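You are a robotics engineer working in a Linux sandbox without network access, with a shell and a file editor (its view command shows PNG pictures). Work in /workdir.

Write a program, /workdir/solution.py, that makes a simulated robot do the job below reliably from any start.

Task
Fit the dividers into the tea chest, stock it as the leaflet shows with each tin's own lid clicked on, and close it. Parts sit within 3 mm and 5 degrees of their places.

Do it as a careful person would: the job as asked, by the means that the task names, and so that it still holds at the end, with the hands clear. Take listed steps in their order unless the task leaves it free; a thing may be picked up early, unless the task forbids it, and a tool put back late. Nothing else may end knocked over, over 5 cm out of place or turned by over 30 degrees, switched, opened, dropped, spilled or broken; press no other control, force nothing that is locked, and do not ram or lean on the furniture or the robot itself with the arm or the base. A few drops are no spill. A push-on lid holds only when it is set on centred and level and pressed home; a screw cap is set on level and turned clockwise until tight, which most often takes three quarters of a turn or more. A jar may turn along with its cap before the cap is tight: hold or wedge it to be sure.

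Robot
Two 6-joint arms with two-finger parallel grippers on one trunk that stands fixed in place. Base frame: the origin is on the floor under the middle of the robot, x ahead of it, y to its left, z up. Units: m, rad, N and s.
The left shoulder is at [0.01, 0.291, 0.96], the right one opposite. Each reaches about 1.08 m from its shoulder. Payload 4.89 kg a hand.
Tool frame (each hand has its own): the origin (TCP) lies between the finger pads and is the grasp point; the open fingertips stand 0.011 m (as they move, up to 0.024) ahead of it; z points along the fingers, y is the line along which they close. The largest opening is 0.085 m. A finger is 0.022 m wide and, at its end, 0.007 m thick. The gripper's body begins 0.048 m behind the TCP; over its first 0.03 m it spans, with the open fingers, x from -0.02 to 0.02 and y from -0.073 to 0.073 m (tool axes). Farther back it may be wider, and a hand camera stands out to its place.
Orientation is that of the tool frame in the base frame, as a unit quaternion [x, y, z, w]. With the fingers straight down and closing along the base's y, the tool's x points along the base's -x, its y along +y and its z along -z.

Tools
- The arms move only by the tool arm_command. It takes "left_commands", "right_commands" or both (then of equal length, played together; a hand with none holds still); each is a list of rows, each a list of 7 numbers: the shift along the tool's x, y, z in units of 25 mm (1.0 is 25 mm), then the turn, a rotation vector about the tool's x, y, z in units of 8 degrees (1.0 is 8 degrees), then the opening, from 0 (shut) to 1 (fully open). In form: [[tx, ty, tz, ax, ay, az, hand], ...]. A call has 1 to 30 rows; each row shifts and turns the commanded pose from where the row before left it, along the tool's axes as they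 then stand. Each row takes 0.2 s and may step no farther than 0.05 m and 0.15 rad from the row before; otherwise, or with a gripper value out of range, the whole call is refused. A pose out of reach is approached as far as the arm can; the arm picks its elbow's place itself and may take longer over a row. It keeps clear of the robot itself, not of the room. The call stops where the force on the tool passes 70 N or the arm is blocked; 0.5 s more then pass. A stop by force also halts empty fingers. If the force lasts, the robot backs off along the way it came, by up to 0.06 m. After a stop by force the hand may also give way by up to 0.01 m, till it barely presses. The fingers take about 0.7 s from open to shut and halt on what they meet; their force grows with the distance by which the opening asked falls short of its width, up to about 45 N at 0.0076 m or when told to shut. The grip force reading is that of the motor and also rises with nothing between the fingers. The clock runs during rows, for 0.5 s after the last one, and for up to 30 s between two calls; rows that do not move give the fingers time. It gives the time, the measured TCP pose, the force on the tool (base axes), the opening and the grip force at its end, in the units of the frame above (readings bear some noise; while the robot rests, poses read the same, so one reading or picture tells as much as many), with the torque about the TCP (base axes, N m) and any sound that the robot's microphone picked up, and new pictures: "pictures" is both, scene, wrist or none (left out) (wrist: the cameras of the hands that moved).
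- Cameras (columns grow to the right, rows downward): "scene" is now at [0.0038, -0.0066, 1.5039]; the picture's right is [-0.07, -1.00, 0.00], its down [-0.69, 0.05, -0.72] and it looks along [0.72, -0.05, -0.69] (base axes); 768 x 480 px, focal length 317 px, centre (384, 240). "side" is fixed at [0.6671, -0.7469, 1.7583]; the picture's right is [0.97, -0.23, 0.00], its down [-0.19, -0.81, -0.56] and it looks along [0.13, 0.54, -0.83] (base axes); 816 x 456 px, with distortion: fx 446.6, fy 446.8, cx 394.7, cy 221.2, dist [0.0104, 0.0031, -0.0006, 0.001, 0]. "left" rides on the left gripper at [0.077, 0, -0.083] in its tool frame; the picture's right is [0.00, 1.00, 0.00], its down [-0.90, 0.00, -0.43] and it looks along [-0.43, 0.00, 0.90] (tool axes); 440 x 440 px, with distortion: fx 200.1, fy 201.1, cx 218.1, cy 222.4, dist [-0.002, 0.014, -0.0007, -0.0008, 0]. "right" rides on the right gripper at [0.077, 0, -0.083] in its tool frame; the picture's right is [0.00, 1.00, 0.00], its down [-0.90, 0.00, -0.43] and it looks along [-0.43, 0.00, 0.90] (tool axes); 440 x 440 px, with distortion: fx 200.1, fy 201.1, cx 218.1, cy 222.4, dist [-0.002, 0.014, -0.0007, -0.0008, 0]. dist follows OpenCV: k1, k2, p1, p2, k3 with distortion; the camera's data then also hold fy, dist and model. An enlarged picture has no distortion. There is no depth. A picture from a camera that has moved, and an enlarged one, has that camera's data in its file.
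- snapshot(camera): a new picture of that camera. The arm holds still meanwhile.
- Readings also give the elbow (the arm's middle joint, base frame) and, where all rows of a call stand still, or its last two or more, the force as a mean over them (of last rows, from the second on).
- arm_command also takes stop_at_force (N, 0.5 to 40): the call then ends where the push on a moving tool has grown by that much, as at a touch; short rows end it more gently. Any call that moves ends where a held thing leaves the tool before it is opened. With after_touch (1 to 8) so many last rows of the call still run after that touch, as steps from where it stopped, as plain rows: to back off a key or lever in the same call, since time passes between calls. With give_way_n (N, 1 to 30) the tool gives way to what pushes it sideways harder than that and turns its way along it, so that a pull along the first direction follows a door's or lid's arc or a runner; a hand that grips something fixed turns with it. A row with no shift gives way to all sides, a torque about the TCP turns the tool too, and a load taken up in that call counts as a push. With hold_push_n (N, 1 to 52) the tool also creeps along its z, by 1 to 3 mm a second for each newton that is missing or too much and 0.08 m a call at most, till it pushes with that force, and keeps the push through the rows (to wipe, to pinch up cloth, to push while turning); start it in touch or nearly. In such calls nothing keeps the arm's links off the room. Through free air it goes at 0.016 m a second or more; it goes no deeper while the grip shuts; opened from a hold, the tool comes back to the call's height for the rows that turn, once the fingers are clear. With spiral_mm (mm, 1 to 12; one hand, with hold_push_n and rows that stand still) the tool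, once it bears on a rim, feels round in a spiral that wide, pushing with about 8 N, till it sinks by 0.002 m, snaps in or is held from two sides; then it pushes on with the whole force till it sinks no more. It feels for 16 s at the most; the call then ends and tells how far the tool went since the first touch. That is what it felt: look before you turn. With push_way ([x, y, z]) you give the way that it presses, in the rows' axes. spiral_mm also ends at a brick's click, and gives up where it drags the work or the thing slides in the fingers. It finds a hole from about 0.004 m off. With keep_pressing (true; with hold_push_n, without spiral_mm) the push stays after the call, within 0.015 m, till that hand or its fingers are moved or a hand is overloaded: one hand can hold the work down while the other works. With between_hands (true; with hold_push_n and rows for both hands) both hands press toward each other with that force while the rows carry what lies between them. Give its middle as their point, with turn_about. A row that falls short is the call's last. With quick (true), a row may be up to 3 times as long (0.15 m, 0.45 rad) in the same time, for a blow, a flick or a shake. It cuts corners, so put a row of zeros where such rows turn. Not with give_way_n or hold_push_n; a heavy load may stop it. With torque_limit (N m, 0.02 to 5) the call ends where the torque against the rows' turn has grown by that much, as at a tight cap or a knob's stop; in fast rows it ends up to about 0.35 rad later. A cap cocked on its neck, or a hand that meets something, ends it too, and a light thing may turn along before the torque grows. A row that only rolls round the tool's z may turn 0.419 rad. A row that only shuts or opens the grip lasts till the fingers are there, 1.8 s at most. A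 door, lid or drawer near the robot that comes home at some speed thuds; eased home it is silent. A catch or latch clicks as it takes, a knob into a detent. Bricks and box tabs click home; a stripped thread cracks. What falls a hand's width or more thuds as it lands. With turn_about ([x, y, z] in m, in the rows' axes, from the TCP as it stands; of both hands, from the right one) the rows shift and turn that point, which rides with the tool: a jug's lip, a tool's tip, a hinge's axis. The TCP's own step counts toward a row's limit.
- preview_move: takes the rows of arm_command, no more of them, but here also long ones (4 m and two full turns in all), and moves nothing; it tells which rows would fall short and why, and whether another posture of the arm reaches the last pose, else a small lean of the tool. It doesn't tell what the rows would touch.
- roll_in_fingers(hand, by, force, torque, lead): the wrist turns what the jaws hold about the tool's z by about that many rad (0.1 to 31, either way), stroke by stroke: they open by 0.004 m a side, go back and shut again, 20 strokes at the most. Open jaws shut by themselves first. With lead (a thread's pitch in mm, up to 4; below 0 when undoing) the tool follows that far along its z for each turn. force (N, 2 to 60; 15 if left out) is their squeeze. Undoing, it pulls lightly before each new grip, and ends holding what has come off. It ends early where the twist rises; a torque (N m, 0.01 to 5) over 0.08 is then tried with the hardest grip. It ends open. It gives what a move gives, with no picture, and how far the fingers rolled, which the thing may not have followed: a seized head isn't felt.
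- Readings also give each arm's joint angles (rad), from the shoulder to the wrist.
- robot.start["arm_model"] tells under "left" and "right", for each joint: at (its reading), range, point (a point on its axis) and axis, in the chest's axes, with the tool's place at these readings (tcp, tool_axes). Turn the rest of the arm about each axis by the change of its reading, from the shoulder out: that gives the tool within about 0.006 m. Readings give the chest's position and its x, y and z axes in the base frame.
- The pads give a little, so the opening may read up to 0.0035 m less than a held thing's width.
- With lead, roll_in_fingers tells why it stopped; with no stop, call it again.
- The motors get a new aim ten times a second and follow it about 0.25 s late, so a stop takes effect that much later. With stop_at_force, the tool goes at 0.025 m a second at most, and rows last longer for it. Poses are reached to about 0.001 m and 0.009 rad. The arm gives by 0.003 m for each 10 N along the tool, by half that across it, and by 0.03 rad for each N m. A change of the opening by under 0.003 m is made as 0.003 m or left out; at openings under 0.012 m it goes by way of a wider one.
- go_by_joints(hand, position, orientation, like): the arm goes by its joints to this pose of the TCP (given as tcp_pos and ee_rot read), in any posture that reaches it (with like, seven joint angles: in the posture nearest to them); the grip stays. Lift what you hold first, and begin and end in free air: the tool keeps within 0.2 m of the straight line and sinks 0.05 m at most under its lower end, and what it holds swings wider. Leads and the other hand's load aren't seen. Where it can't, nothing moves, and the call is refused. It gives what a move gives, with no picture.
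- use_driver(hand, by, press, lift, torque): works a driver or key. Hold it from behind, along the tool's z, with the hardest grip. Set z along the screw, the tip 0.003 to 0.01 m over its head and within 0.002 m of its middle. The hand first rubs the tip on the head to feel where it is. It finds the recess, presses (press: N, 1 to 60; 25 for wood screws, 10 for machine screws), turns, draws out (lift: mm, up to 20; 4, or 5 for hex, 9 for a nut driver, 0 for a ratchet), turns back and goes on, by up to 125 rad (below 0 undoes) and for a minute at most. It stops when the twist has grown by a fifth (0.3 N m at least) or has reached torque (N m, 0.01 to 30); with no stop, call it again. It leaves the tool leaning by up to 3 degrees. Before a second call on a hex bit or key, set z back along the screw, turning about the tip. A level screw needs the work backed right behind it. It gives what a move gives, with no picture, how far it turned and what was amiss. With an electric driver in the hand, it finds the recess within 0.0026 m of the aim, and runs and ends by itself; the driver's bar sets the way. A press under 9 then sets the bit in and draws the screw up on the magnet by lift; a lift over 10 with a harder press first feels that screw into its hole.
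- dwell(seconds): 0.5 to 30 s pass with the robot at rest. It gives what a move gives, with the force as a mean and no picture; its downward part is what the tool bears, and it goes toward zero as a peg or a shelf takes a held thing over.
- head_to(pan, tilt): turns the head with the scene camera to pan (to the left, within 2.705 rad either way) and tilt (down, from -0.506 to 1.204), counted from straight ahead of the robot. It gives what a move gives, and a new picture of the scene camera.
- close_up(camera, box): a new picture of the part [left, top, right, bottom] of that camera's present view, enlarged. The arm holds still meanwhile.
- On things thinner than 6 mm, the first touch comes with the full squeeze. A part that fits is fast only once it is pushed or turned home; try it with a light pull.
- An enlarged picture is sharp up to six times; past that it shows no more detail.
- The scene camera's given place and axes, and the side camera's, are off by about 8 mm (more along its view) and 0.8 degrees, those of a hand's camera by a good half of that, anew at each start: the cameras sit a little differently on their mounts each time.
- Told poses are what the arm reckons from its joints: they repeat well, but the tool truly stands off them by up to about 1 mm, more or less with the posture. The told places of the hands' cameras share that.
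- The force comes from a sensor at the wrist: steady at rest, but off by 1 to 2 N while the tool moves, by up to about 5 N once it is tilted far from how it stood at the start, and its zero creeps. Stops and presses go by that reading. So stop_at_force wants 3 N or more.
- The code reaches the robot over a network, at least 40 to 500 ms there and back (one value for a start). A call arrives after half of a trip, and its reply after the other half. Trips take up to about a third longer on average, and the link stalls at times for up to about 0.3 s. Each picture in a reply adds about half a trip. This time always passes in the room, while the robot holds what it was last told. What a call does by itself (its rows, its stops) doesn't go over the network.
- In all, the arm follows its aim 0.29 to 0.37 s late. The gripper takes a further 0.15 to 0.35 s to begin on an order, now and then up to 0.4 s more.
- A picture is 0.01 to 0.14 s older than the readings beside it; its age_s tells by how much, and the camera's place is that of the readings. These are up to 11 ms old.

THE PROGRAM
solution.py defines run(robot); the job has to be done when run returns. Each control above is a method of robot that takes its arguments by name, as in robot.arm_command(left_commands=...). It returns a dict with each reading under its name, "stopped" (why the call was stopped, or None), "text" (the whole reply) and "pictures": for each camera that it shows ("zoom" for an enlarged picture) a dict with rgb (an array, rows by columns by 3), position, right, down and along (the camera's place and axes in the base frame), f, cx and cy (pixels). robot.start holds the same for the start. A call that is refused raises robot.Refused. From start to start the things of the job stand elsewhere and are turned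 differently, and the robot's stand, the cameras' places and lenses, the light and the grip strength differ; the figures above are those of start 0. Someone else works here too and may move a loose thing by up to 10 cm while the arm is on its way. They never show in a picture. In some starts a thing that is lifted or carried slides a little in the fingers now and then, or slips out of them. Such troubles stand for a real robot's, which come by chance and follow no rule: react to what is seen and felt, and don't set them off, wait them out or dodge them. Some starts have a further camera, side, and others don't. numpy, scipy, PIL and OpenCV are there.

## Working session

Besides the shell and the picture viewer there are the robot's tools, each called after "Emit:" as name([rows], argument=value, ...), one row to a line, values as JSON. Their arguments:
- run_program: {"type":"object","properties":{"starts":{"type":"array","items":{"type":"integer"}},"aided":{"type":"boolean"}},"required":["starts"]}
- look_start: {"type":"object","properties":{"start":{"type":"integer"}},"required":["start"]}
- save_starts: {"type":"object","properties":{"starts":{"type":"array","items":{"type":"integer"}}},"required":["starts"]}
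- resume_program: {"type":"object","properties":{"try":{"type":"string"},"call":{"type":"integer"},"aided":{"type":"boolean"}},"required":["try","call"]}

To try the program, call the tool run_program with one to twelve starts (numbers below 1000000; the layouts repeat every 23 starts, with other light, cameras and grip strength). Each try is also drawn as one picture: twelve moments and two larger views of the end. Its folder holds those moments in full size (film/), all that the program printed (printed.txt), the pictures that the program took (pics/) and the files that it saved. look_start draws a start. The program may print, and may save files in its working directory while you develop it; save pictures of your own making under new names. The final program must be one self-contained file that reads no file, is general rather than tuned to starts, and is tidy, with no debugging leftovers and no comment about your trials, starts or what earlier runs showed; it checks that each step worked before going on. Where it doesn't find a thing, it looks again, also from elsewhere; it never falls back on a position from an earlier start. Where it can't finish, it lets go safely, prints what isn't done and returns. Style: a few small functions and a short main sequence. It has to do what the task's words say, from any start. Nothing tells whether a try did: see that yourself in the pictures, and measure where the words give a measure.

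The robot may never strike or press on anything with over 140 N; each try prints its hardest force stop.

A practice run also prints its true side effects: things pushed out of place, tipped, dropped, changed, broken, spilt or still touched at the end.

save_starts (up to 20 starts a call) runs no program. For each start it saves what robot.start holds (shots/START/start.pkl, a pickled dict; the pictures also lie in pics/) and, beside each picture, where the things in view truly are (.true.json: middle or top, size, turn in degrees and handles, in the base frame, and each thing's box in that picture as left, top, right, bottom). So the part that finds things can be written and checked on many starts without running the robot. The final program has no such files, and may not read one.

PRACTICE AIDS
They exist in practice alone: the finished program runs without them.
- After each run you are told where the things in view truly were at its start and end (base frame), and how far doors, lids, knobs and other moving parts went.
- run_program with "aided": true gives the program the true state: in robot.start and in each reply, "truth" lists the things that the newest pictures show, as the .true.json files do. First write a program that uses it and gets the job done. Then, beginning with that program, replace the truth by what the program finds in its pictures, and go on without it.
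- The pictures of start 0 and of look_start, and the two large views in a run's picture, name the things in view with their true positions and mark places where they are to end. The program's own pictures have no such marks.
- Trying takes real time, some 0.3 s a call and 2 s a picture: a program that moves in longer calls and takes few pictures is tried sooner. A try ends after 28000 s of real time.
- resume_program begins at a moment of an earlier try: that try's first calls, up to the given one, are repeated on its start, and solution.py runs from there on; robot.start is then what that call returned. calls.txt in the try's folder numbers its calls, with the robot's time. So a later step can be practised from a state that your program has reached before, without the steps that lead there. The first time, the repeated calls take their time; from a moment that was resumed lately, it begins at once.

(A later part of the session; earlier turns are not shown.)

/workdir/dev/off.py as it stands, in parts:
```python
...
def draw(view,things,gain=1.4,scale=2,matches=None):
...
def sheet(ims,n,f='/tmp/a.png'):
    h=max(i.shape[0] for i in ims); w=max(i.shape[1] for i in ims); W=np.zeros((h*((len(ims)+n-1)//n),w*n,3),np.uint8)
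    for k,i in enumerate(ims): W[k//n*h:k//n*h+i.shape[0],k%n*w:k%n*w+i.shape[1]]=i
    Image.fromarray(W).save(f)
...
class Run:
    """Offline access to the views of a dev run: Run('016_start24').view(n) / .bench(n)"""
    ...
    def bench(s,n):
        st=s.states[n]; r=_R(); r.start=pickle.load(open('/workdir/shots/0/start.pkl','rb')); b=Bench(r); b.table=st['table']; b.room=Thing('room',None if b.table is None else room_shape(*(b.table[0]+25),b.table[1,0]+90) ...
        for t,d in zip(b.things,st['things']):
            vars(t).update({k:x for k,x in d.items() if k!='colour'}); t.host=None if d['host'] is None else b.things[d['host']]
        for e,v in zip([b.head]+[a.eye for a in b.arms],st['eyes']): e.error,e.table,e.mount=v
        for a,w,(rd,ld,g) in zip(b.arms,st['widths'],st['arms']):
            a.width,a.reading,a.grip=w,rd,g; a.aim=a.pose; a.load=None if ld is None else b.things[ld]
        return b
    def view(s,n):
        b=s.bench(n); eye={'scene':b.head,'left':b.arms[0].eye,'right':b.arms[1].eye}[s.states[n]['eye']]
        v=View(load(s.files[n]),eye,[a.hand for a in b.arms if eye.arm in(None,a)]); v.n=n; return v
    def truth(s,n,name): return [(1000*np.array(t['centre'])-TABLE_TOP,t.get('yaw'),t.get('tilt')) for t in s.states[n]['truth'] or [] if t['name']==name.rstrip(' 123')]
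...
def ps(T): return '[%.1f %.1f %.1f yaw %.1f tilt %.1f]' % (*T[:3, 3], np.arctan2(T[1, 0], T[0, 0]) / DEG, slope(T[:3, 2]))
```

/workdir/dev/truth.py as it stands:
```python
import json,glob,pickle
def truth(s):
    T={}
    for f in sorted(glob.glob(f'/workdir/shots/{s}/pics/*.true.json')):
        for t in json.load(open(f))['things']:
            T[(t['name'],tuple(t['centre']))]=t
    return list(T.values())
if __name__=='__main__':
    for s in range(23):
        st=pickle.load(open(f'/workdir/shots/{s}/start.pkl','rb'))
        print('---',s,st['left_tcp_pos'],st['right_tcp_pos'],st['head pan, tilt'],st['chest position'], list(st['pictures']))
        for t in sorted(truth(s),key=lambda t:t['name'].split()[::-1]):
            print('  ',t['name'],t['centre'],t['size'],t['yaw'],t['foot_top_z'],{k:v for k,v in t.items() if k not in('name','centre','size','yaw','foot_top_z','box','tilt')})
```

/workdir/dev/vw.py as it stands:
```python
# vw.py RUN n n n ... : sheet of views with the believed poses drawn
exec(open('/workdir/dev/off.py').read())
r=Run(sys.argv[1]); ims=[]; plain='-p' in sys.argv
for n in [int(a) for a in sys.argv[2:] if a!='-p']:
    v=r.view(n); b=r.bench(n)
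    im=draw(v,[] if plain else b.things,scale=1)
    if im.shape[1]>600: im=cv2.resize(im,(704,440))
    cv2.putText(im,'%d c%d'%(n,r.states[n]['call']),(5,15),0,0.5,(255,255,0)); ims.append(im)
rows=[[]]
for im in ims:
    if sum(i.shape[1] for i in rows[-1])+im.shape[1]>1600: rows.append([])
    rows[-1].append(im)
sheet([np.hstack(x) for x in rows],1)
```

Emit:
run_program(starts=[55,56,57,58,59,60,61,62,63,64], aided=true)

```text
start 55: the program ran to its end; ended at 1884 s after 728 calls; force stops 0; side effects: none; picture: runs/020_start55/film.png
truly, at the start (base frame, m): tea chest middle [0.887, 0.079, 0.777], turned -91.0 degrees; long divider middle [0.785, 0.365, 0.768], turned -89.0 degrees; short divider middle [0.683, 0.363, 0.768], turned -89.0 degrees; short divider middle [0.717, 0.363, 0.768], turned -89.0 degrees; short divider middle [0.751, 0.364, 0.768], turned -89.0 degrees; red tea tin middle [0.842, -0.158, 0.768], turned 105.0 degrees; green tea tin middle [0.735, 0.074, 0.768], turned 132.0 degrees; blue tea tin middle [0.972, -0.398, 0.768], turned 56.0 degrees; yellow tea tin middle [0.767, -0.387, 0.768], turned -90.0 degrees; teal tea bag carton middle [0.676, -0.056, 0.77], turned 162.0 degrees; white tea bag carton middle [1.032, -0.129, 0.77], turned 156.0 degrees; purple tea bag carton middle [0.731, -0.245, 0.77], turned -88.0 degrees; orange tea bag carton middle [0.718, -0.474, 0.77], turned 132.0 degrees; tea chest lid middle [1.008, 0.424, 0.757], turned -176.0 degrees; red tin lid middle [0.937, -0.285, 0.745], turned 165.0 degrees; green tin lid middle [1.034, -0.237, 0.745], turned 45.0 degrees
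truly, at the end (base frame, m): tea chest middle [0.887, 0.076, 0.777], turned -91.0 degrees; long divider middle [0.886, 0.076, 0.77], turned -91.0 degrees; short divider middle [0.887, 0.077, 0.77], turned -1.0 degrees; short divider middle [0.885, 0.018, 0.77], turned -1.0 degrees; short divider middle [0.888, 0.134, 0.77], turned -1.0 degrees; red tea tin middle [0.917, 0.104, 0.776], turned -83.0 degrees; green tea tin middle [0.913, -0.011, 0.776], turned 75.0 degrees; blue tea tin middle [0.917, 0.162, 0.776], turned 144.0 degrees; yellow tea tin middle [0.914, 0.046, 0.776], turned 160.0 degrees; teal tea bag carton middle [0.859, 0.048, 0.778], turned 177.0 degrees; white tea bag carton middle [0.859, 0.164, 0.778], turned 89.0 degrees; purple tea bag carton middle [0.855, -0.011, 0.778], turned -92.0 degrees; orange tea bag carton middle [0.859, 0.105, 0.778], turned 178.0 degrees; tea chest lid middle [0.887, 0.076, 0.826], turned 89.0 degrees; red tin lid middle [0.917, 0.104, 0.802], turned 179.0 degrees; green tin lid middle [0.912, -0.01, 0.803], turned 73.0 degrees

start 56: the program ran to its end; ended at 1563 s after 709 calls; force stops 0; side effects: none; picture: runs/020_start56/film.png
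truly, at the start (base frame, m): tea chest middle [0.851, 0.101, 0.777], turned -104.0 degrees; long divider middle [0.725, 0.413, 0.768], turned -99.0 degrees; short divider middle [0.624, 0.429, 0.768], turned -99.0 degrees; short divider middle [0.658, 0.423, 0.768], turned -99.0 degrees; short divider middle [0.691, 0.418, 0.768], turned -99.0 degrees; red tea tin middle [1.081, -0.267, 0.768], turned -118.0 degrees; green tea tin middle [0.619, -0.29, 0.768], turned -90.0 degrees; blue tea tin middle [0.664, -0.188, 0.768], turned 110.0 degrees; yellow tea tin middle [0.68, -0.369, 0.768], turned -95.0 degrees; teal tea bag carton middle [0.797, -0.121, 0.77], turned -68.0 degrees; white tea bag carton middle [0.666, 0.121, 0.77], turned -33.0 degrees; purple tea bag carton middle [0.782, -0.414, 0.77], turned -69.0 degrees; orange tea bag carton middle [0.86, -0.348, 0.77], turned 16.0 degrees; tea chest lid middle [1.02, 0.383, 0.757], turned -4.0 degrees; red tin lid middle [0.988, -0.333, 0.745], turned -120.0 degrees; green tin lid middle [0.709, -0.006, 0.745], turned -14.0 degrees
truly, at the end (base frame, m): tea chest middle [0.853, 0.1, 0.777], turned -104.0 degrees; long divider middle [0.853, 0.1, 0.77], turned -104.0 degrees; short divider middle [0.867, 0.157, 0.77], turned 166.0 degrees; short divider middle [0.84, 0.044, 0.77], turned 166.0 degrees; short divider middle [0.853, 0.1, 0.77], turned 166.0 degrees; red tea tin middle [0.889, 0.121, 0.776], turned -63.0 degrees; green tea tin middle [0.86, 0.01, 0.776], turned -142.0 degrees; blue tea tin middle [0.903, 0.177, 0.776], turned 132.0 degrees; yellow tea tin middle [0.873, 0.065, 0.776], turned -115.0 degrees; teal tea bag carton middle [0.819, 0.08, 0.778], turned -104.0 degrees; white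 tea bag carton middle [0.846, 0.191, 0.778], turned -14.0 degrees; purple tea bag carton middle [0.805, 0.023, 0.778], turned -104.0 degrees; orange tea bag carton middle [0.832, 0.137, 0.778], turned -14.0 degrees; tea chest lid middle [0.853, 0.101, 0.826], turned 76.0 degrees; red tin lid middle [0.889, 0.121, 0.802], turned -68.0 degrees; green tin lid middle [0.86, 0.01, 0.802], turned -75.0 degrees

start 57: the program ran to its end; ended at 1398 s after 668 calls; force stops 0; side effects: none; picture: runs/020_start57/film.png
truly, at the start (base frame, m): tea chest middle [0.744, 0.072, 0.777], turned -152.0 degrees; long divider middle [0.732, 0.32, 0.768], turned -76.0 degrees; short divider middle [0.633, 0.296, 0.768], turned -76.0 degrees; short divider middle [0.666, 0.304, 0.768], turned -76.0 degrees; short divider middle [0.699, 0.312, 0.768], turned -76.0 degrees; red tea tin middle [0.856, -0.134, 0.768], turned 100.0 degrees; green tea tin middle [0.954, -0.423, 0.768], turned 1.0 degrees; blue tea tin middle [0.74, -0.141, 0.768], turned -91.0 degrees; yellow tea tin middle [0.794, -0.333, 0.768], turned -12.0 degrees; teal tea bag carton middle [0.643, -0.121, 0.77], turned 60.0 degrees; white tea bag carton middle [0.7, -0.277, 0.77], turned -21.0 degrees; purple tea bag carton middle [0.673, -0.36, 0.77], turned -37.0 degrees; orange tea bag carton middle [0.669, -0.453, 0.77], turned 20.0 degrees; tea chest lid middle [0.851, 0.395, 0.757], turned -89.0 degrees; red tin lid middle [0.823, -0.248, 0.745], turned 105.0 degrees; green tin lid middle [0.936, 0.064, 0.745], turned 80.0 degrees
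truly, at the end (base frame, m): tea chest middle [0.745, 0.072, 0.777], turned -152.0 degrees; long divider middle [0.745, 0.073, 0.77], turned -152.0 degrees; short divider middle [0.745, 0.072, 0.77], turned -62.0 degrees; short divider middle [0.694, 0.045, 0.77], turned -62.0 degrees; short divider middle [0.796, 0.1, 0.77], turned -62.0 degrees; red tea tin middle [0.784, 0.061, 0.776], turned 66.0 degrees; green tea tin middle [0.684, 0.007, 0.776], turned -109.0 degrees; blue tea tin middle [0.835, 0.088, 0.776], turned -97.0 degrees; yellow tea tin middle [0.734, 0.033, 0.776], turned -43.0 degrees; teal tea bag carton middle [0.706, 0.085, 0.778], turned 28.0 degrees; white tea bag carton middle [0.809, 0.139, 0.778], turned 27.0 degrees; purple tea bag carton middle [0.654, 0.057, 0.778], turned -62.0 degrees; orange tea bag carton middle [0.757, 0.113, 0.778], turned -62.0 degrees; tea chest lid middle [0.745, 0.072, 0.826], turned -152.0 degrees; red tin lid middle [0.784, 0.061, 0.802], turned 75.0 degrees; green tin lid middle [0.684, 0.007, 0.802], turned 88.0 degrees

start 58: the program ran to its end; ended at 3030 s after 1175 calls; force stops 0; side effects: none; picture: runs/020_start58/film.png
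truly, at the start (base frame, m): tea chest middle [0.743, 0.104, 0.777], turned -179.0 degrees; long divider middle [0.758, 0.35, 0.768], turned -97.0 degrees; short divider middle [0.657, 0.363, 0.768], turned -97.0 degrees; short divider middle [0.69, 0.359, 0.768], turned -97.0 degrees; short divider middle [0.724, 0.354, 0.768], turned -97.0 degrees; red tea tin middle [0.7, 0.244, 0.768], turned -89.0 degrees; green tea tin middle [0.63, -0.376, 0.768], turned 109.0 degrees; blue tea tin middle [0.75, -0.027, 0.768], turned 58.0 degrees; yellow tea tin middle [0.892, -0.346, 0.768], turned -81.0 degrees; teal tea bag carton middle [0.671, -0.155, 0.77], turned -144.0 degrees; white tea bag carton middle [0.633, -0.29, 0.77], turned -172.0 degrees; purple tea bag carton middle [0.728, -0.349, 0.77], turned -73.0 degrees; orange tea bag carton middle [0.855, -0.414, 0.77], turned -93.0 degrees; tea chest lid middle [0.878, 0.412, 0.757], turned -92.0 degrees; red tin lid middle [0.872, -0.075, 0.745], turned -134.0 degrees; green tin lid middle [0.967, -0.263, 0.745], turned -93.0 degrees
truly, at the end (base frame, m): tea chest middle [0.743, 0.104, 0.777], turned -179.0 degrees; long divider middle [0.768, 0.425, 0.776], turned 90.0 degrees; short divider middle [0.655, 0.346, 0.768], turned -97.0 degrees; short divider middle [0.685, 0.102, 0.77], turned -89.0 degrees; short divider middle [0.935, 0.084, 0.742], turned 64.0 degrees; red tea tin middle [0.773, 0.075, 0.776], turned -141.0 degrees; green tea tin middle [0.658, 0.072, 0.776], turned 160.0 degrees; blue tea tin middle [0.83, 0.076, 0.776], turned 15.0 degrees; yellow tea tin middle [0.715, 0.074, 0.776], turned -18.0 degrees; teal tea bag carton middle [0.714, 0.134, 0.778], turned -87.0 degrees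; white tea bag carton middle [0.828, 0.134, 0.778], turned -179.0 degrees; purple tea bag carton middle [0.657, 0.131, 0.778], turned -89.0 degrees; orange tea bag carton middle [0.772, 0.133, 0.778], turned -179.0 degrees; tea chest lid middle [0.744, 0.104, 0.826], turned -179.0 degrees; red tin lid middle [0.773, 0.075, 0.802], turned -69.0 degrees; green tin lid middle [0.658, 0.072, 0.802], turned 93.0 degrees

start 59: the program ran to its end; ended at 113 s after 48 calls; force stops 0; side effects: none; picture: runs/020_start59/film.png
truly, at the start (base frame, m): tea chest middle [0.801, 0.043, 0.777], turned -93.0 degrees; long divider middle [0.758, 0.38, 0.768], turned -94.0 degrees; short divider middle [0.656, 0.387, 0.768], turned -94.0 degrees; short divider middle [0.69, 0.385, 0.768], turned -94.0 degrees; short divider middle [0.724, 0.382, 0.768], turned -94.0 degrees; red tea tin middle [0.976, -0.168, 0.768], turned 57.0 degrees; green tea tin middle [0.733, -0.137, 0.768], turned -129.0 degrees; blue tea tin middle [0.635, -0.137, 0.768], turned -20.0 degrees; yellow tea tin middle [0.872, -0.233, 0.768], turned 61.0 degrees; teal tea bag carton middle [0.659, 0.16, 0.77], turned -62.0 degrees; white tea bag carton middle [0.663, -0.048, 0.77], turned 162.0 degrees; purple tea bag carton middle [0.963, -0.272, 0.77], turned -59.0 degrees; orange tea bag carton middle [0.655, -0.303, 0.77], turned -82.0 degrees; tea chest lid middle [0.894, 0.332, 0.757], turned -90.0 degrees; red tin lid middle [0.989, -0.456, 0.745], turned -33.0 degrees; green tin lid middle [0.873, -0.15, 0.745], turned -128.0 degrees
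truly, at the end (base frame, m): tea chest middle [0.801, 0.043, 0.777], turned -93.0 degrees; long divider middle [0.758, 0.38, 0.768], turned -94.0 degrees; short divider middle [0.656, 0.387, 0.768], turned -94.0 degrees; short divider middle [0.69, 0.385, 0.768], turned -94.0 degrees; short divider middle [0.724, 0.382, 0.768], turned -94.0 degrees; red tea tin middle [0.976, -0.168, 0.768], turned 57.0 degrees; green tea tin middle [0.733, -0.137, 0.768], turned -129.0 degrees; blue tea tin middle [0.635, -0.137, 0.768], turned -20.0 degrees; yellow tea tin middle [0.872, -0.233, 0.768], turned 61.0 degrees; teal tea bag carton middle [0.659, 0.16, 0.77], turned -62.0 degrees; white tea bag carton middle [0.663, -0.048, 0.77], turned 162.0 degrees; purple tea bag carton middle [0.963, -0.272, 0.77], turned -59.0 degrees; orange tea bag carton middle [0.655, -0.303, 0.77], turned -82.0 degrees; tea chest lid middle [0.894, 0.332, 0.757], turned -90.0 degrees; red tin lid middle [0.989, -0.456, 0.745], turned -33.0 degrees; green tin lid middle [0.873, -0.15, 0.745], turned -128.0 degrees
<run_path>.Trouble: the leaflet cannot be read

start 60: the program ran to its end; ended at 221 s after 89 calls; force stops 0; side effects: none; picture: runs/020_start60/film.png
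truly, at the start (base frame, m): tea chest middle [0.858, 0.15, 0.777], turned -86.0 degrees; long divider middle [0.79, 0.409, 0.768], turned -125.0 degrees; short divider middle [0.706, 0.467, 0.768], turned -125.0 degrees; short divider middle [0.734, 0.448, 0.768], turned -125.0 degrees; short divider middle [0.762, 0.428, 0.768], turned -125.0 degrees; red tea tin middle [0.898, -0.23, 0.768], turned 170.0 degrees; green tea tin middle [1.027, 0.14, 0.768], turned -108.0 degrees; blue tea tin middle [0.966, -0.331, 0.768], turned 81.0 degrees; yellow tea tin middle [0.665, -0.372, 0.768], turned -171.0 degrees; teal tea bag carton middle [0.686, -0.039, 0.77], turned 142.0 degrees; white tea bag carton middle [0.728, 0.072, 0.77], turned 79.0 degrees; purple tea bag carton middle [0.709, -0.22, 0.77], turned 7.0 degrees; orange tea bag carton middle [0.953, -0.132, 0.77], turned 56.0 degrees; tea chest lid middle [0.965, 0.501, 0.757], turned -88.0 degrees; red tin lid middle [0.785, -0.301, 0.745], turned -99.0 degrees; green tin lid middle [1.043, -0.041, 0.745], turned 123.0 degrees
truly, at the end (base frame, m): tea chest middle [0.884, 0.189, 0.777], turned -83.0 degrees; long divider middle [0.79, 0.409, 0.768], turned -125.0 degrees; short divider middle [0.706, 0.467, 0.768], turned -125.0 degrees; short divider middle [0.734, 0.448, 0.768], turned -125.0 degrees; short divider middle [0.762, 0.428, 0.768], turned -125.0 degrees; red tea tin middle [0.898, -0.23, 0.768], turned 170.0 degrees; green tea tin middle [1.027, 0.14, 0.768], turned -108.0 degrees; blue tea tin middle [0.966, -0.331, 0.768], turned 81.0 degrees; yellow tea tin middle [0.665, -0.372, 0.768], turned -171.0 degrees; teal tea bag carton middle [0.686, -0.039, 0.77], turned 142.0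 degrees; white tea bag carton middle [0.728, 0.072, 0.77], turned 79.0 degrees; purple tea bag carton middle [0.709, -0.22, 0.77], turned 7.0 degrees; orange tea bag carton middle [0.953, -0.132, 0.77], turned 56.0 degrees; tea chest lid middle [0.965, 0.501, 0.757], turned -88.0 degrees; red tin lid middle [0.785, -0.301, 0.745], turned -99.0 degrees; green tin lid middle [1.043, -0.041, 0.745], turned 123.0 degrees
<run_path>.Trouble: the views of the chest do not agree

start 61: the program ran to its end; ended at 3999 s after 1523 calls; force stops 0; side effects: none; picture: runs/020_start61/film.png
truly, at the start (base frame, m): tea chest middle [0.831, 0.102, 0.777], turned 39.0 degrees; long divider middle [0.743, 0.383, 0.768], turned -91.0 degrees; short divider middle [0.641, 0.386, 0.768], turned -91.0 degrees; short divider middle [0.675, 0.385, 0.768], turned -91.0 degrees; short divider middle [0.709, 0.384, 0.768], turned -91.0 degrees; red tea tin middle [1.019, -0.25, 0.768], turned 44.0 degrees; green tea tin middle [0.643, 0.016, 0.768], turned 64.0 degrees; blue tea tin middle [0.959, -0.163, 0.768], turned -78.0 degrees; yellow tea tin middle [0.851, -0.366, 0.768], turned -54.0 degrees; teal tea bag carton middle [0.931, -0.246, 0.77], turned -166.0 degrees; white tea bag carton middle [0.636, -0.253, 0.77], turned -146.0 degrees; purple tea bag carton middle [0.642, -0.367, 0.77], turned -18.0 degrees; orange tea bag carton middle [0.719, -0.387, 0.77], turned 109.0 degrees; tea chest lid middle [0.911, 0.482, 0.757], turned 172.0 degrees; red tin lid middle [0.848, -0.162, 0.745], turned -142.0 degrees; green tin lid middle [0.828, -0.279, 0.745], turned 151.0 degrees
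truly, at the end (base frame, m): tea chest middle [0.839, 0.089, 0.777], turned 34.0 degrees; long divider middle [0.839, 0.089, 0.77], turned -146.0 degrees; short divider middle [0.791, 0.056, 0.77], turned -57.0 degrees; short divider middle [0.732, 0.234, 0.762], turned 180.0 degrees; short divider middle [0.839, 0.089, 0.77], turned -56.0 degrees; red tea tin middle [0.799, 0.097, 0.776], turned 7.0 degrees; green tea tin middle [0.897, 0.16, 0.776], turned 149.0 degrees; blue tea tin middle [0.752, 0.065, 0.776], turned 67.0 degrees; yellow tea tin middle [0.85, 0.129, 0.776], turned 18.0 degrees; teal tea bag carton middle [0.851, 0.32, 0.77], turned 120.0 degrees; white tea bag carton middle [0.784, 0.018, 0.778], turned -147.0 degrees; purple tea bag carton middle [0.928, 0.113, 0.778], turned -56.0 degrees; orange tea bag carton middle [0.829, 0.048, 0.778], turned 124.0 degrees; tea chest lid middle [0.84, 0.089, 0.826], turned -147.0 degrees; red tin lid middle [0.799, 0.097, 0.802], turned -127.0 degrees; green tin lid middle [0.88, 0.095, 0.773], turned -29.0 degrees

start 62: the program ran to its end; ended at 150 s after 66 calls; force stops 0; side effects: none; picture: runs/020_start62/film.png
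truly, at the start (base frame, m): tea chest middle [0.874, 0.218, 0.777], turned -98.0 degrees; long divider middle [0.822, 0.534, 0.768], turned -103.0 degrees; short divider middle [0.723, 0.557, 0.768], turned -103.0 degrees; short divider middle [0.756, 0.549, 0.768], turned -103.0 degrees; short divider middle [0.789, 0.542, 0.768], turned -103.0 degrees; red tea tin middle [0.882, 0.039, 0.768], turned -2.0 degrees; green tea tin middle [0.756, -0.282, 0.768], turned -118.0 degrees; blue tea tin middle [0.896, -0.181, 0.768], turned 146.0 degrees; yellow tea tin middle [0.839, -0.099, 0.768], turned 23.0 degrees; teal tea bag carton middle [0.709, 0.292, 0.77], turned 10.0 degrees; white tea bag carton middle [0.729, 0.179, 0.77], turned 3.0 degrees; purple tea bag carton middle [1.013, 0.003, 0.77], turned -170.0 degrees; orange tea bag carton middle [0.793, -0.009, 0.77], turned 137.0 degrees; tea chest lid middle [0.964, 0.517, 0.757], turned -97.0 degrees; red tin lid middle [0.693, 0.057, 0.745], turned 23.0 degrees; green tin lid middle [1.011, 0.261, 0.745], turned -159.0 degrees
truly, at the end (base frame, m): tea chest middle [0.874, 0.218, 0.777], turned -98.0 degrees; long divider middle [0.822, 0.534, 0.768], turned -103.0 degrees; short divider middle [0.723, 0.557, 0.768], turned -103.0 degrees; short divider middle [0.756, 0.549, 0.768], turned -103.0 degrees; short divider middle [0.789, 0.542, 0.768], turned -103.0 degrees; red tea tin middle [0.882, 0.039, 0.768], turned -2.0 degrees; green tea tin middle [0.756, -0.282, 0.768], turned -118.0 degrees; blue tea tin middle [0.896, -0.181, 0.768], turned 146.0 degrees; yellow tea tin middle [0.839, -0.099, 0.768], turned 23.0 degrees; teal tea bag carton middle [0.709, 0.292, 0.77], turned 10.0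 degrees; white tea bag carton middle [0.729, 0.179, 0.77], turned 3.0 degrees; purple tea bag carton middle [1.013, 0.003, 0.77], turned -170.0 degrees; orange tea bag carton middle [0.793, -0.009, 0.77], turned 137.0 degrees; tea chest lid middle [0.964, 0.517, 0.757], turned -97.0 degrees; red tin lid middle [0.693, 0.057, 0.745], turned 23.0 degrees; green tin lid middle [1.011, 0.261, 0.745], turned -159.0 degrees
<run_path>.Trouble: the leaflet cannot be read

start 63: the program ran to its end; ended at 1720 s after 717 calls; force stops 0; side effects: none; picture: runs/020_start63/film.png
truly, at the start (base frame, m): tea chest middle [0.818, 0.164, 0.777], turned -93.0 degrees; long divider middle [0.756, 0.452, 0.768], turned -75.0 degrees; short divider middle [0.658, 0.425, 0.768], turned -75.0 degrees; short divider middle [0.691, 0.434, 0.768], turned -75.0 degrees; short divider middle [0.723, 0.443, 0.768], turned -75.0 degrees; red tea tin middle [0.801, -0.269, 0.768], turned 17.0 degrees; green tea tin middle [0.891, -0.19, 0.768], turned -132.0 degrees; blue tea tin middle [0.742, -0.192, 0.768], turned -112.0 degrees; yellow tea tin middle [0.883, -0.071, 0.768], turned -120.0 degrees; teal tea bag carton middle [0.685, -0.022, 0.77], turned 77.0 degrees; white tea bag carton middle [0.686, 0.165, 0.77], turned -16.0 degrees; purple tea bag carton middle [0.649, -0.189, 0.77], turned -94.0 degrees; orange tea bag carton middle [0.691, -0.101, 0.77], turned 71.0 degrees; tea chest lid middle [0.956, 0.452, 0.757], turned -83.0 degrees; red tin lid middle [0.707, -0.375, 0.745], turned -141.0 degrees; green tin lid middle [0.949, 0.148, 0.745], turned 125.0 degrees
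truly, at the end (base frame, m): tea chest middle [0.818, 0.165, 0.777], turned -93.0 degrees; long divider middle [0.818, 0.164, 0.77], turned -93.0 degrees; short divider middle [0.822, 0.223, 0.77], turned -3.0 degrees; short divider middle [0.818, 0.165, 0.77], turned 177.0 degrees; short divider middle [0.815, 0.107, 0.77], turned -3.0 degrees; red tea tin middle [0.848, 0.192, 0.776], turned 24.0 degrees; green tea tin middle [0.844, 0.077, 0.776], turned -146.0 degrees; blue tea tin middle [0.853, 0.248, 0.776], turned -59.0 degrees; yellow tea tin middle [0.845, 0.136, 0.776], turned -133.0 degrees; teal tea bag carton middle [0.787, 0.137, 0.778], turned 87.0 degrees; white tea bag carton middle [0.794, 0.253, 0.778], turned -3.0 degrees; purple tea bag carton middle [0.785, 0.08, 0.778], turned -93.0 degrees; orange tea bag carton middle [0.79, 0.195, 0.778], turned -3.0 degrees; tea chest lid middle [0.819, 0.164, 0.826], turned -93.0 degrees; red tin lid middle [0.848, 0.192, 0.802], turned -110.0 degrees; green tin lid middle [0.844, 0.077, 0.802], turned 95.0 degrees

start 64: the program ran to its end; ended at 1963 s after 751 calls; force stops 0; side effects: none; picture: runs/020_start64/film.png
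truly, at the start (base frame, m): tea chest middle [0.837, 0.1, 0.777], turned -85.0 degrees; long divider middle [0.729, 0.414, 0.768], turned -86.0 degrees; short divider middle [0.627, 0.408, 0.768], turned -86.0 degrees; short divider middle [0.661, 0.41, 0.768], turned -86.0 degrees; short divider middle [0.695, 0.412, 0.768], turned -86.0 degrees; red tea tin middle [0.645, -0.024, 0.768], turned 152.0 degrees; green tea tin middle [0.868, -0.101, 0.768], turned 24.0 degrees; blue tea tin middle [0.631, -0.179, 0.768], turned -71.0 degrees; yellow tea tin middle [0.944, -0.428, 0.768], turned -180.0 degrees; teal tea bag carton middle [0.968, 0.109, 0.77], turned 91.0 degrees; white tea bag carton middle [0.793, -0.353, 0.77], turned 41.0 degrees; purple tea bag carton middle [0.649, 0.158, 0.77], turned -86.0 degrees; orange tea bag carton middle [0.702, -0.357, 0.77], turned -154.0 degrees; tea chest lid middle [1.01, 0.478, 0.757], turned -117.0 degrees; red tin lid middle [1.049, -0.222, 0.745], turned 174.0 degrees; green tin lid middle [0.765, -0.095, 0.745], turned 123.0 degrees
truly, at the end (base frame, m): tea chest middle [0.828, 0.097, 0.777], turned -83.0 degrees; long divider middle [0.828, 0.097, 0.77], turned -83.0 degrees; short divider middle [0.835, 0.039, 0.77], turned -173.0 degrees; short divider middle [0.828, 0.097, 0.77], turned 7.0 degrees; short divider middle [0.821, 0.155, 0.77], turned 7.0 degrees; red tea tin middle [0.854, 0.128, 0.776], turned 128.0 degrees; green tea tin middle [0.867, 0.016, 0.776], turned -62.0 degrees; blue tea tin middle [0.847, 0.185, 0.776], turned -26.0 degrees; yellow tea tin middle [0.86, 0.07, 0.776], turned 175.0 degrees; teal tea bag carton middle [0.802, 0.063, 0.778], turned 95.0 degrees; white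 tea bag carton middle [0.788, 0.179, 0.778], turned 7.0 degrees; purple tea bag carton middle [0.81, 0.006, 0.778], turned -83.0 degrees; orange tea bag carton middle [0.797, 0.122, 0.778], turned -173.0 degrees; tea chest lid middle [0.828, 0.096, 0.826], turned -83.0 degrees; red tin lid middle [0.854, 0.128, 0.802], turned -137.0 degrees; green tin lid middle [0.867, 0.016, 0.802], turned 72.0 degrees
```

```bash
cd /workdir; for r in 59 62 60; do echo == $r; W=200 dev/lg 020_start$r 0 200 'XXX' | grep -vE "^ |^File|^[a-z_]+\(|~" | head -24; done; python3 - <<'EOF'
exec(open('/workdir/dev/off.py').read())
ims=[]
for r in('020_start59','020_start62'):
    R=Run(r); n=len(R.states)-1
    for k in (n-1,n):
        v=R.view(k); b=R.bench(n); ims.append(draw(v,b.things,scale=1)); print(r,k,ps(b.leaflet.pose),b.table)
sheet(ims,2)
EOF
```

```text
== 59
4 survey 
5 survey -> ['yellow tin lid']
32 solve_mounts -> [801.7 43.1 37.0 y-93.2] worst 0.6 n 13
32 mark_votes -> [1.0, 0.0]
34 survey 
35 survey -> ['yellow tin lid']
35 seek yellow tin lid()
47 see [20, 21, 22] yellow tin lid [929.9 45.5 4.6 y4.1 t0.6] moved 0.9 3.5 fill 0.97 edges 0.90 
47 see [20, 21, 22] yellow tin lid [929.9 45.5 4.6 y2.5 t0.6] moved 0.9 5.1 fill 0.97 edges 0.90 
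47 see [20, 21, 22] yellow tin lid [929.9 45.5 4.7 y-0.7 t0.4] moved 0.8 1.7 fill 0.97 edges 0.90 
47 see [20, 21, 22] yellow tin lid [929.9 45.5 4.7 y-0.9 t0.5] moved 0.8 1.4 fill 0.97 edges 0.90 
47 see [20, 21, 22] yellow tin lid [929.8 45.5 5.4 y-7.9] moved 0.0 10.4 fill 0.96 edges 0.88 
47 mark_votes -> [0.0, -1.73]
47 seek -> [929.8 45.5 5.4 y-7.9]
48 Traceback (most recent call last):
<run_path>.Trouble: the leaflet cannot be read

48 END cpu 33 pics 26
== 62
4 survey 
5 survey -> ['green tin lid']
32 solve_mounts -> [874.7 218.1 37.0 y-97.7] worst 0.8 n 12
32 mark_votes -> [3.15, 0.0]
34 survey 
35 survey -> ['green tin lid']
35 seek green tin lid()
54 see [23, 24, 25] green tin lid [755.7 -281.6 42.6 y105.6 t74.0] moved 2.7 4.2 fill -0.02 edges 0.38 TRUE [1011. 261. 5.] y-159.0
54 see [23, 24, 25] green tin lid [752.1 -283.3 40.1 y121.0 t75.5] moved 6.9 13.6 fill 0.02 edges 0.40 TRUE [1011. 261. 5.] y-159.0
54 see [23, 24, 25] green tin lid [777.7 -280.2 173.5 y3.8 t54.9] moved 0.0 0.0 fill 0.00 edges 0.00 TRUE [1011. 261. 5.] y-159.0
54 see [23, 24, 25] green tin lid [777.7 -280.2 173.5 y3.8 t54.9] moved 0.0 0.0 fill 0.00 edges 0.00 TRUE [1011. 261. 5.] y-159.0
65 see [28, 29, 30] green tin lid [1010.8 261.8 4.8 y-167.0 t1.6] moved 0.7 2.4 fill 0.95 edges 0.60 TRUE [1011. 261. 5.] y-159.0
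65 see [28, 29, 30] green tin lid [1010.8 261.8 4.8 y-171.4 t1.6] moved 0.7 3.6 fill 0.95 edges 0.61 TRUE [1011. 261. 5.] y-159.0
65 see [28, 29, 30] green tin lid [1010.8 261.8 4.8 y-69.4 t1.5] moved 1.0 9.2 fill 0.95 edges 0.61 TRUE [1011. 261. 5.] y-159.0
65 see [28, 29, 30] green tin lid [1010.8 261.8 4.8 y-71.6 t1.5] moved 1.0 7.1 fill 0.95 edges 0.61 TRUE [1011. 261. 5.] y-159.0
65 see [28, 29, 30] green tin lid [1010.8 261.7 5.4 y-62.5] moved 0.1 7.0 fill 0.95 edges 0.59 TRUE [1011. 261. 5.] y-159.0
65 mark_votes -> [0.0, -1.82]
65 seek -> [1010.8 261.7 5.4 y-62.5]TRUE [1011. 261. 5.] y-159.0
66 Traceback (most recent call last):
<run_path>.Trouble: the leaflet cannot be read

66 END cpu 35 pics 34
== 60
4 survey 
5 survey -> []
32 solve_mounts -> [879.3 207.1 37.0 y-81.0] worst 37.8 n 12
32 survey 
33 survey -> []
60 survey 
61 survey -> []
88 survey 
89 survey -> []
89 Traceback (most recent call last):
<run_path>.Trouble: the views of the chest do not agree

89 END cpu 63 pics 45
020_start59 22 [1124.8 118.4 0.0 yaw -94.0 tilt 0.0] [[ 578.08 -550.19]
 [1163.18  700.  ]]
020_start59 23 [1124.8 118.4 0.0 yaw -94.0 tilt 0.0] [[ 578.08 -550.19]
 [1163.18  700.  ]]
020_start62 30 [1152.0 255.8 0.0 yaw -87.3 tilt 0.0] [[ 627.79 -401.94]
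 [1214.53  700.  ]]
020_start62 31 [1152.0 255.8 0.0 yaw -87.3 tilt 0.0] [[ 627.79 -401.94]
 [1214.53  700.  ]]
```

View /tmp/a.png

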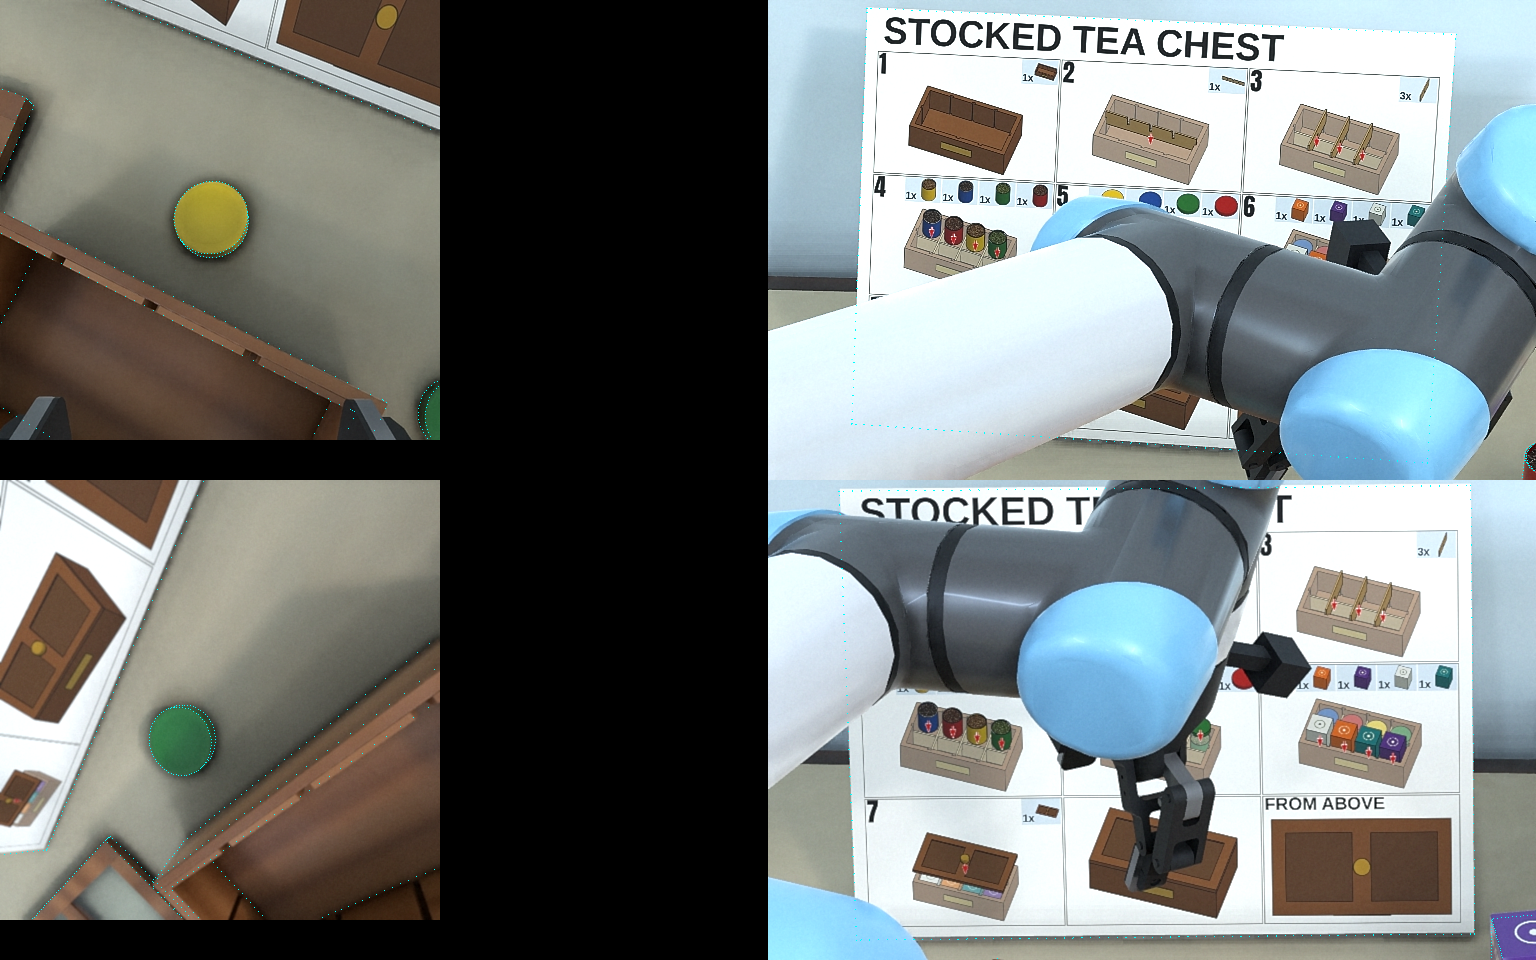

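```bash
cd /workdir && python3 - <<'EOF'
exec(open('/workdir/dev/off.py').read())
R=Run('020_start60'); print(len(R.states))
for n in range(len(R.states)):
    b=R.bench(n); print(n,R.states[n]['eye'],b.chest.pose is not None and ps(b.chest.pose),R.truth(n,'tea chest'),ps(b.head.error),ps(b.arms[0].eye.error))
EOF
python3 dev/vw.py 020_start60 15 16 17 18 19 20
```

```text
44
0 scene False [(array([858., 150.,  37.]), -86.0, 0)] [0.0 0.0 0.0 yaw 0.0 tilt 0.0] [0.0 0.0 0.0 yaw 0.0 tilt 0.0]
1 scene False [(array([858., 150.,  37.]), -86.0, 0)] [0.0 0.0 0.0 yaw 0.0 tilt 0.0] [0.0 0.0 0.0 yaw 0.0 tilt 0.0]
2 scene [852.4 155.6 37.0 yaw -85.8 tilt 0.0] [(array([858., 150.,  37.]), -86.0, 0)] [0.0 0.0 0.0 yaw 0.0 tilt 0.0] [0.0 0.0 0.0 yaw 0.0 tilt 0.0]
3 left [852.4 155.6 37.0 yaw -85.8 tilt 0.0] [(array([858., 150.,  37.]), -86.0, 0)] [0.0 0.0 0.0 yaw 0.0 tilt 0.0] [0.0 0.0 0.0 yaw 0.0 tilt 0.0]
4 left [852.4 155.6 37.0 yaw -85.8 tilt 0.0] [(array([889., 212.,  37.]), -86.0, 0)] [0.0 0.0 0.0 yaw 0.0 tilt 0.0] [0.0 0.0 0.0 yaw 0.0 tilt 0.0]
5 left [852.4 155.6 37.0 yaw -85.8 tilt 0.0] [(array([889., 212.,  37.]), -86.0, 0)] [0.0 0.0 0.0 yaw 0.0 tilt 0.0] [0.0 0.0 0.0 yaw 0.0 tilt 0.0]
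6 left [852.4 155.6 37.0 yaw -85.8 tilt 0.0] [(array([889., 212.,  37.]), -86.0, 0)] [0.0 0.0 0.0 yaw 0.0 tilt 0.0] [0.0 0.0 0.0 yaw 0.0 tilt 0.0]
7 left [852.4 155.6 37.0 yaw -85.8 tilt 0.0] [(array([889., 212.,  37.]), -86.0, 0)] [0.0 0.0 0.0 yaw 0.0 tilt 0.0] [0.0 0.0 0.0 yaw 0.0 tilt 0.0]
8 left [852.4 155.6 37.0 yaw -85.8 tilt 0.0] [(array([889., 212.,  37.]), -86.0, 0)] [0.0 0.0 0.0 yaw 0.0 tilt 0.0] [0.0 0.0 0.0 yaw 0.0 tilt 0.0]
9 right [852.4 155.6 37.0 yaw -85.8 tilt 0.0] [(array([889., 212.,  37.]), -86.0, 0)] [0.0 0.0 0.0 yaw 0.0 tilt 0.0] [0.0 0.0 0.0 yaw 0.0 tilt 0.0]
10 right [852.4 155.6 37.0 yaw -85.8 tilt 0.0] [(array([889., 212.,  37.]), -86.0, 0)] [0.0 0.0 0.0 yaw 0.0 tilt 0.0] [0.0 0.0 0.0 yaw 0.0 tilt 0.0]
11 right [852.4 155.6 37.0 yaw -85.8 tilt 0.0] [(array([889., 212.,  37.]), -86.0, 0)] [0.0 0.0 0.0 yaw 0.0 tilt 0.0] [0.0 0.0 0.0 yaw 0.0 tilt 0.0]
12 right [852.4 155.6 37.0 yaw -85.8 tilt 0.0] [(array([889., 212.,  37.]), -86.0, 0)] [0.0 0.0 0.0 yaw 0.0 tilt 0.0] [0.0 0.0 0.0 yaw 0.0 tilt 0.0]
13 right [852.4 155.6 37.0 yaw -85.8 tilt 0.0] [(array([889., 212.,  37.]), -86.0, 0)] [0.0 0.0 0.0 yaw 0.0 tilt 0.0] [0.0 0.0 0.0 yaw 0.0 tilt 0.0]
14 right [852.4 155.6 37.0 yaw -85.8 tilt 0.0] [(array([889., 212.,  37.]), -86.0, 0)] [0.0 0.0 0.0 yaw 0.0 tilt 0.0] [0.0 0.0 0.0 yaw 0.0 tilt 0.0]
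15 scene [879.3 207.1 37.0 yaw -81.0 tilt 0.0] [(array([889., 212.,  37.]), -86.0, 0)] [14.0 -23.0 29.1 yaw -2.8 tilt 3.6] [13.0 25.1 -5.8 yaw -6.5 tilt 7.2]
16 scene [904.3 272.4 37.0 yaw -81.4 tilt 0.0] [(array([889., 212.,  37.]), -86.0, 0)] [14.0 -23.0 29.1 yaw -2.8 tilt 3.6] [13.0 25.1 -5.8 yaw -6.5 tilt 7.2]
17 left [904.3 272.4 37.0 yaw -81.4 tilt 0.0] [(array([889., 212.,  37.]), -86.0, 0)] [14.0 -23.0 29.1 yaw -2.8 tilt 3.6] [13.0 25.1 -5.8 yaw -6.5 tilt 7.2]
18 left [904.3 272.4 37.0 yaw -81.4 tilt 0.0] [(array([889., 212.,  37.]), -86.0, 0)] [14.0 -23.0 29.1 yaw -2.8 tilt 3.6] [13.0 25.1 -5.8 yaw -6.5 tilt 7.2]
19 left [904.3 272.4 37.0 yaw -81.4 tilt 0.0] [(array([889., 212.,  37.]), -86.0, 0)] [14.0 -23.0 29.1 yaw -2.8 tilt 3.6] [13.0 25.1 -5.8 yaw -6.5 tilt 7.2]
20 left [904.3 272.4 37.0 yaw -81.4 tilt 0.0] [(array([889., 212.,  37.]), -86.0, 0)] [14.0 -23.0 29.1 yaw -2.8 tilt 3.6] [13.0 25.1 -5.8 yaw -6.5 tilt 7.2]
21 left [904.3 272.4 37.0 yaw -81.4 tilt 0.0] [(array([889., 212.,  37.]), -86.0, 0)] [14.0 -23.0 29.1 yaw -2.8 tilt 3.6] [13.0 25.1 -5.8 yaw -6.5 tilt 7.2]
22 left [904.3 272.4 37.0 yaw -81.4 tilt 0.0] [(array([889., 212.,  37.]), -86.0, 0)] [14.0 -23.0 29.1 yaw -2.8 tilt 3.6] [13.0 25.1 -5.8 yaw -6.5 tilt 7.2]
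23 right [904.3 272.4 37.0 yaw -81.4 tilt 0.0] [(array([889., 212.,  37.]), -86.0, 0)] [14.0 -23.0 29.1 yaw -2.8 tilt 3.6] [13.0 25.1 -5.8 yaw -6.5 tilt 7.2]
24 right [904.3 272.4 37.0 yaw -81.4 tilt 0.0] [(array([889., 212.,  37.]), -86.0, 0)] [14.0 -23.0 29.1 yaw -2.8 tilt 3.6] [13.0 25.1 -5.8 yaw -6.5 tilt 7.2]
25 right [904.3 272.4 37.0 yaw -81.4 tilt 0.0] [(array([889., 212.,  37.]), -86.0, 0)] [14.0 -23.0 29.1 yaw -2.8 tilt 3.6] [13.0 25.1 -5.8 yaw -6.5 tilt 7.2]
26 right [904.3 272.4 37.0 yaw -81.4 tilt 0.0] [(array([889., 212.,  37.]), -86.0, 0)] [14.0 -23.0 29.1 yaw -2.8 tilt 3.6] [13.0 25.1 -5.8 yaw -6.5 tilt 7.2]
27 right [904.3 272.4 37.0 yaw -81.4 tilt 0.0] [(array([889., 212.,  37.]), -86.0, 0)] [14.0 -23.0 29.1 yaw -2.8 tilt 3.6] [13.0 25.1 -5.8 yaw -6.5 tilt 7.2]
28 right [904.3 272.4 37.0 yaw -81.4 tilt 0.0] [(array([901., 217.,  37.]), -85.0, 0)] [14.0 -23.0 29.1 yaw -2.8 tilt 3.6] [13.0 25.1 -5.8 yaw -6.5 tilt 7.2]
29 scene [904.3 272.4 37.0 yaw -81.4 tilt 0.0] [(array([879., 187.,  37.]), -81.0, 0)] [14.0 -23.0 29.1 yaw -2.8 tilt 3.6] [13.0 25.1 -5.8 yaw -6.5 tilt 7.2]
30 scene [896.6 246.6 37.0 yaw -76.4 tilt 0.0] [(array([879., 187.,  37.]), -81.0, 0)] [14.0 -23.0 29.1 yaw -2.8 tilt 3.6] [13.0 25.1 -5.8 yaw -6.5 tilt 7.2]
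31 left [896.6 246.6 37.0 yaw -76.4 tilt 0.0] [(array([879., 187.,  37.]), -81.0, 0)] [14.0 -23.0 29.1 yaw -2.8 tilt 3.6] [13.0 25.1 -5.8 yaw -6.5 tilt 7.2]
32 left [896.6 246.6 37.0 yaw -76.4 tilt 0.0] [(array([879., 187.,  37.]), -81.0, 0)] [14.0 -23.0 29.1 yaw -2.8 tilt 3.6] [13.0 25.1 -5.8 yaw -6.5 tilt 7.2]
33 left [896.6 246.6 37.0 yaw -76.4 tilt 0.0] [(array([879., 187.,  37.]), -81.0, 0)] [14.0 -23.0 29.1 yaw -2.8 tilt 3.6] [13.0 25.1 -5.8 yaw -6.5 tilt 7.2]
34 left [896.6 246.6 37.0 yaw -76.4 tilt 0.0] [(array([879., 187.,  37.]), -81.0, 0)] [14.0 -23.0 29.1 yaw -2.8 tilt 3.6] [13.0 25.1 -5.8 yaw -6.5 tilt 7.2]
35 left [896.6 246.6 37.0 yaw -76.4 tilt 0.0] [(array([879., 187.,  37.]), -81.0, 0)] [14.0 -23.0 29.1 yaw -2.8 tilt 3.6] [13.0 25.1 -5.8 yaw -6.5 tilt 7.2]
36 left [896.6 246.6 37.0 yaw -76.4 tilt 0.0] [(array([879., 187.,  37.]), -81.0, 0)] [14.0 -23.0 29.1 yaw -2.8 tilt 3.6] [13.0 25.1 -5.8 yaw -6.5 tilt 7.2]
37 right [896.6 246.6 37.0 yaw -76.4 tilt 0.0] [(array([879., 187.,  37.]), -81.0, 0)] [14.0 -23.0 29.1 yaw -2.8 tilt 3.6] [13.0 25.1 -5.8 yaw -6.5 tilt 7.2]
38 right [896.6 246.6 37.0 yaw -76.4 tilt 0.0] [(array([880., 188.,  37.]), -82.0, 0)] [14.0 -23.0 29.1 yaw -2.8 tilt 3.6] [13.0 25.1 -5.8 yaw -6.5 tilt 7.2]
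39 right [896.6 246.6 37.0 yaw -76.4 tilt 0.0] [(array([880., 188.,  37.]), -82.0, 0)] [14.0 -23.0 29.1 yaw -2.8 tilt 3.6] [13.0 25.1 -5.8 yaw -6.5 tilt 7.2]
40 right [896.6 246.6 37.0 yaw -76.4 tilt 0.0] [(array([880., 188.,  37.]), -82.0, 0)] [14.0 -23.0 29.1 yaw -2.8 tilt 3.6] [13.0 25.1 -5.8 yaw -6.5 tilt 7.2]
41 right [896.6 246.6 37.0 yaw -76.4 tilt 0.0] [(array([880., 188.,  37.]), -82.0, 0)] [14.0 -23.0 29.1 yaw -2.8 tilt 3.6] [13.0 25.1 -5.8 yaw -6.5 tilt 7.2]
42 right [896.6 246.6 37.0 yaw -76.4 tilt 0.0] [(array([884., 189.,  37.]), -83.0, 0)] [14.0 -23.0 29.1 yaw -2.8 tilt 3.6] [13.0 25.1 -5.8 yaw -6.5 tilt 7.2]
43 scene [896.6 246.6 37.0 yaw -76.4 tilt 0.0] [(array([884., 189.,  37.]), -83.0, 0)] [14.0 -23.0 29.1 yaw -2.8 tilt 3.6] [13.0 25.1 -5.8 yaw -6.5 tilt 7.2]
```

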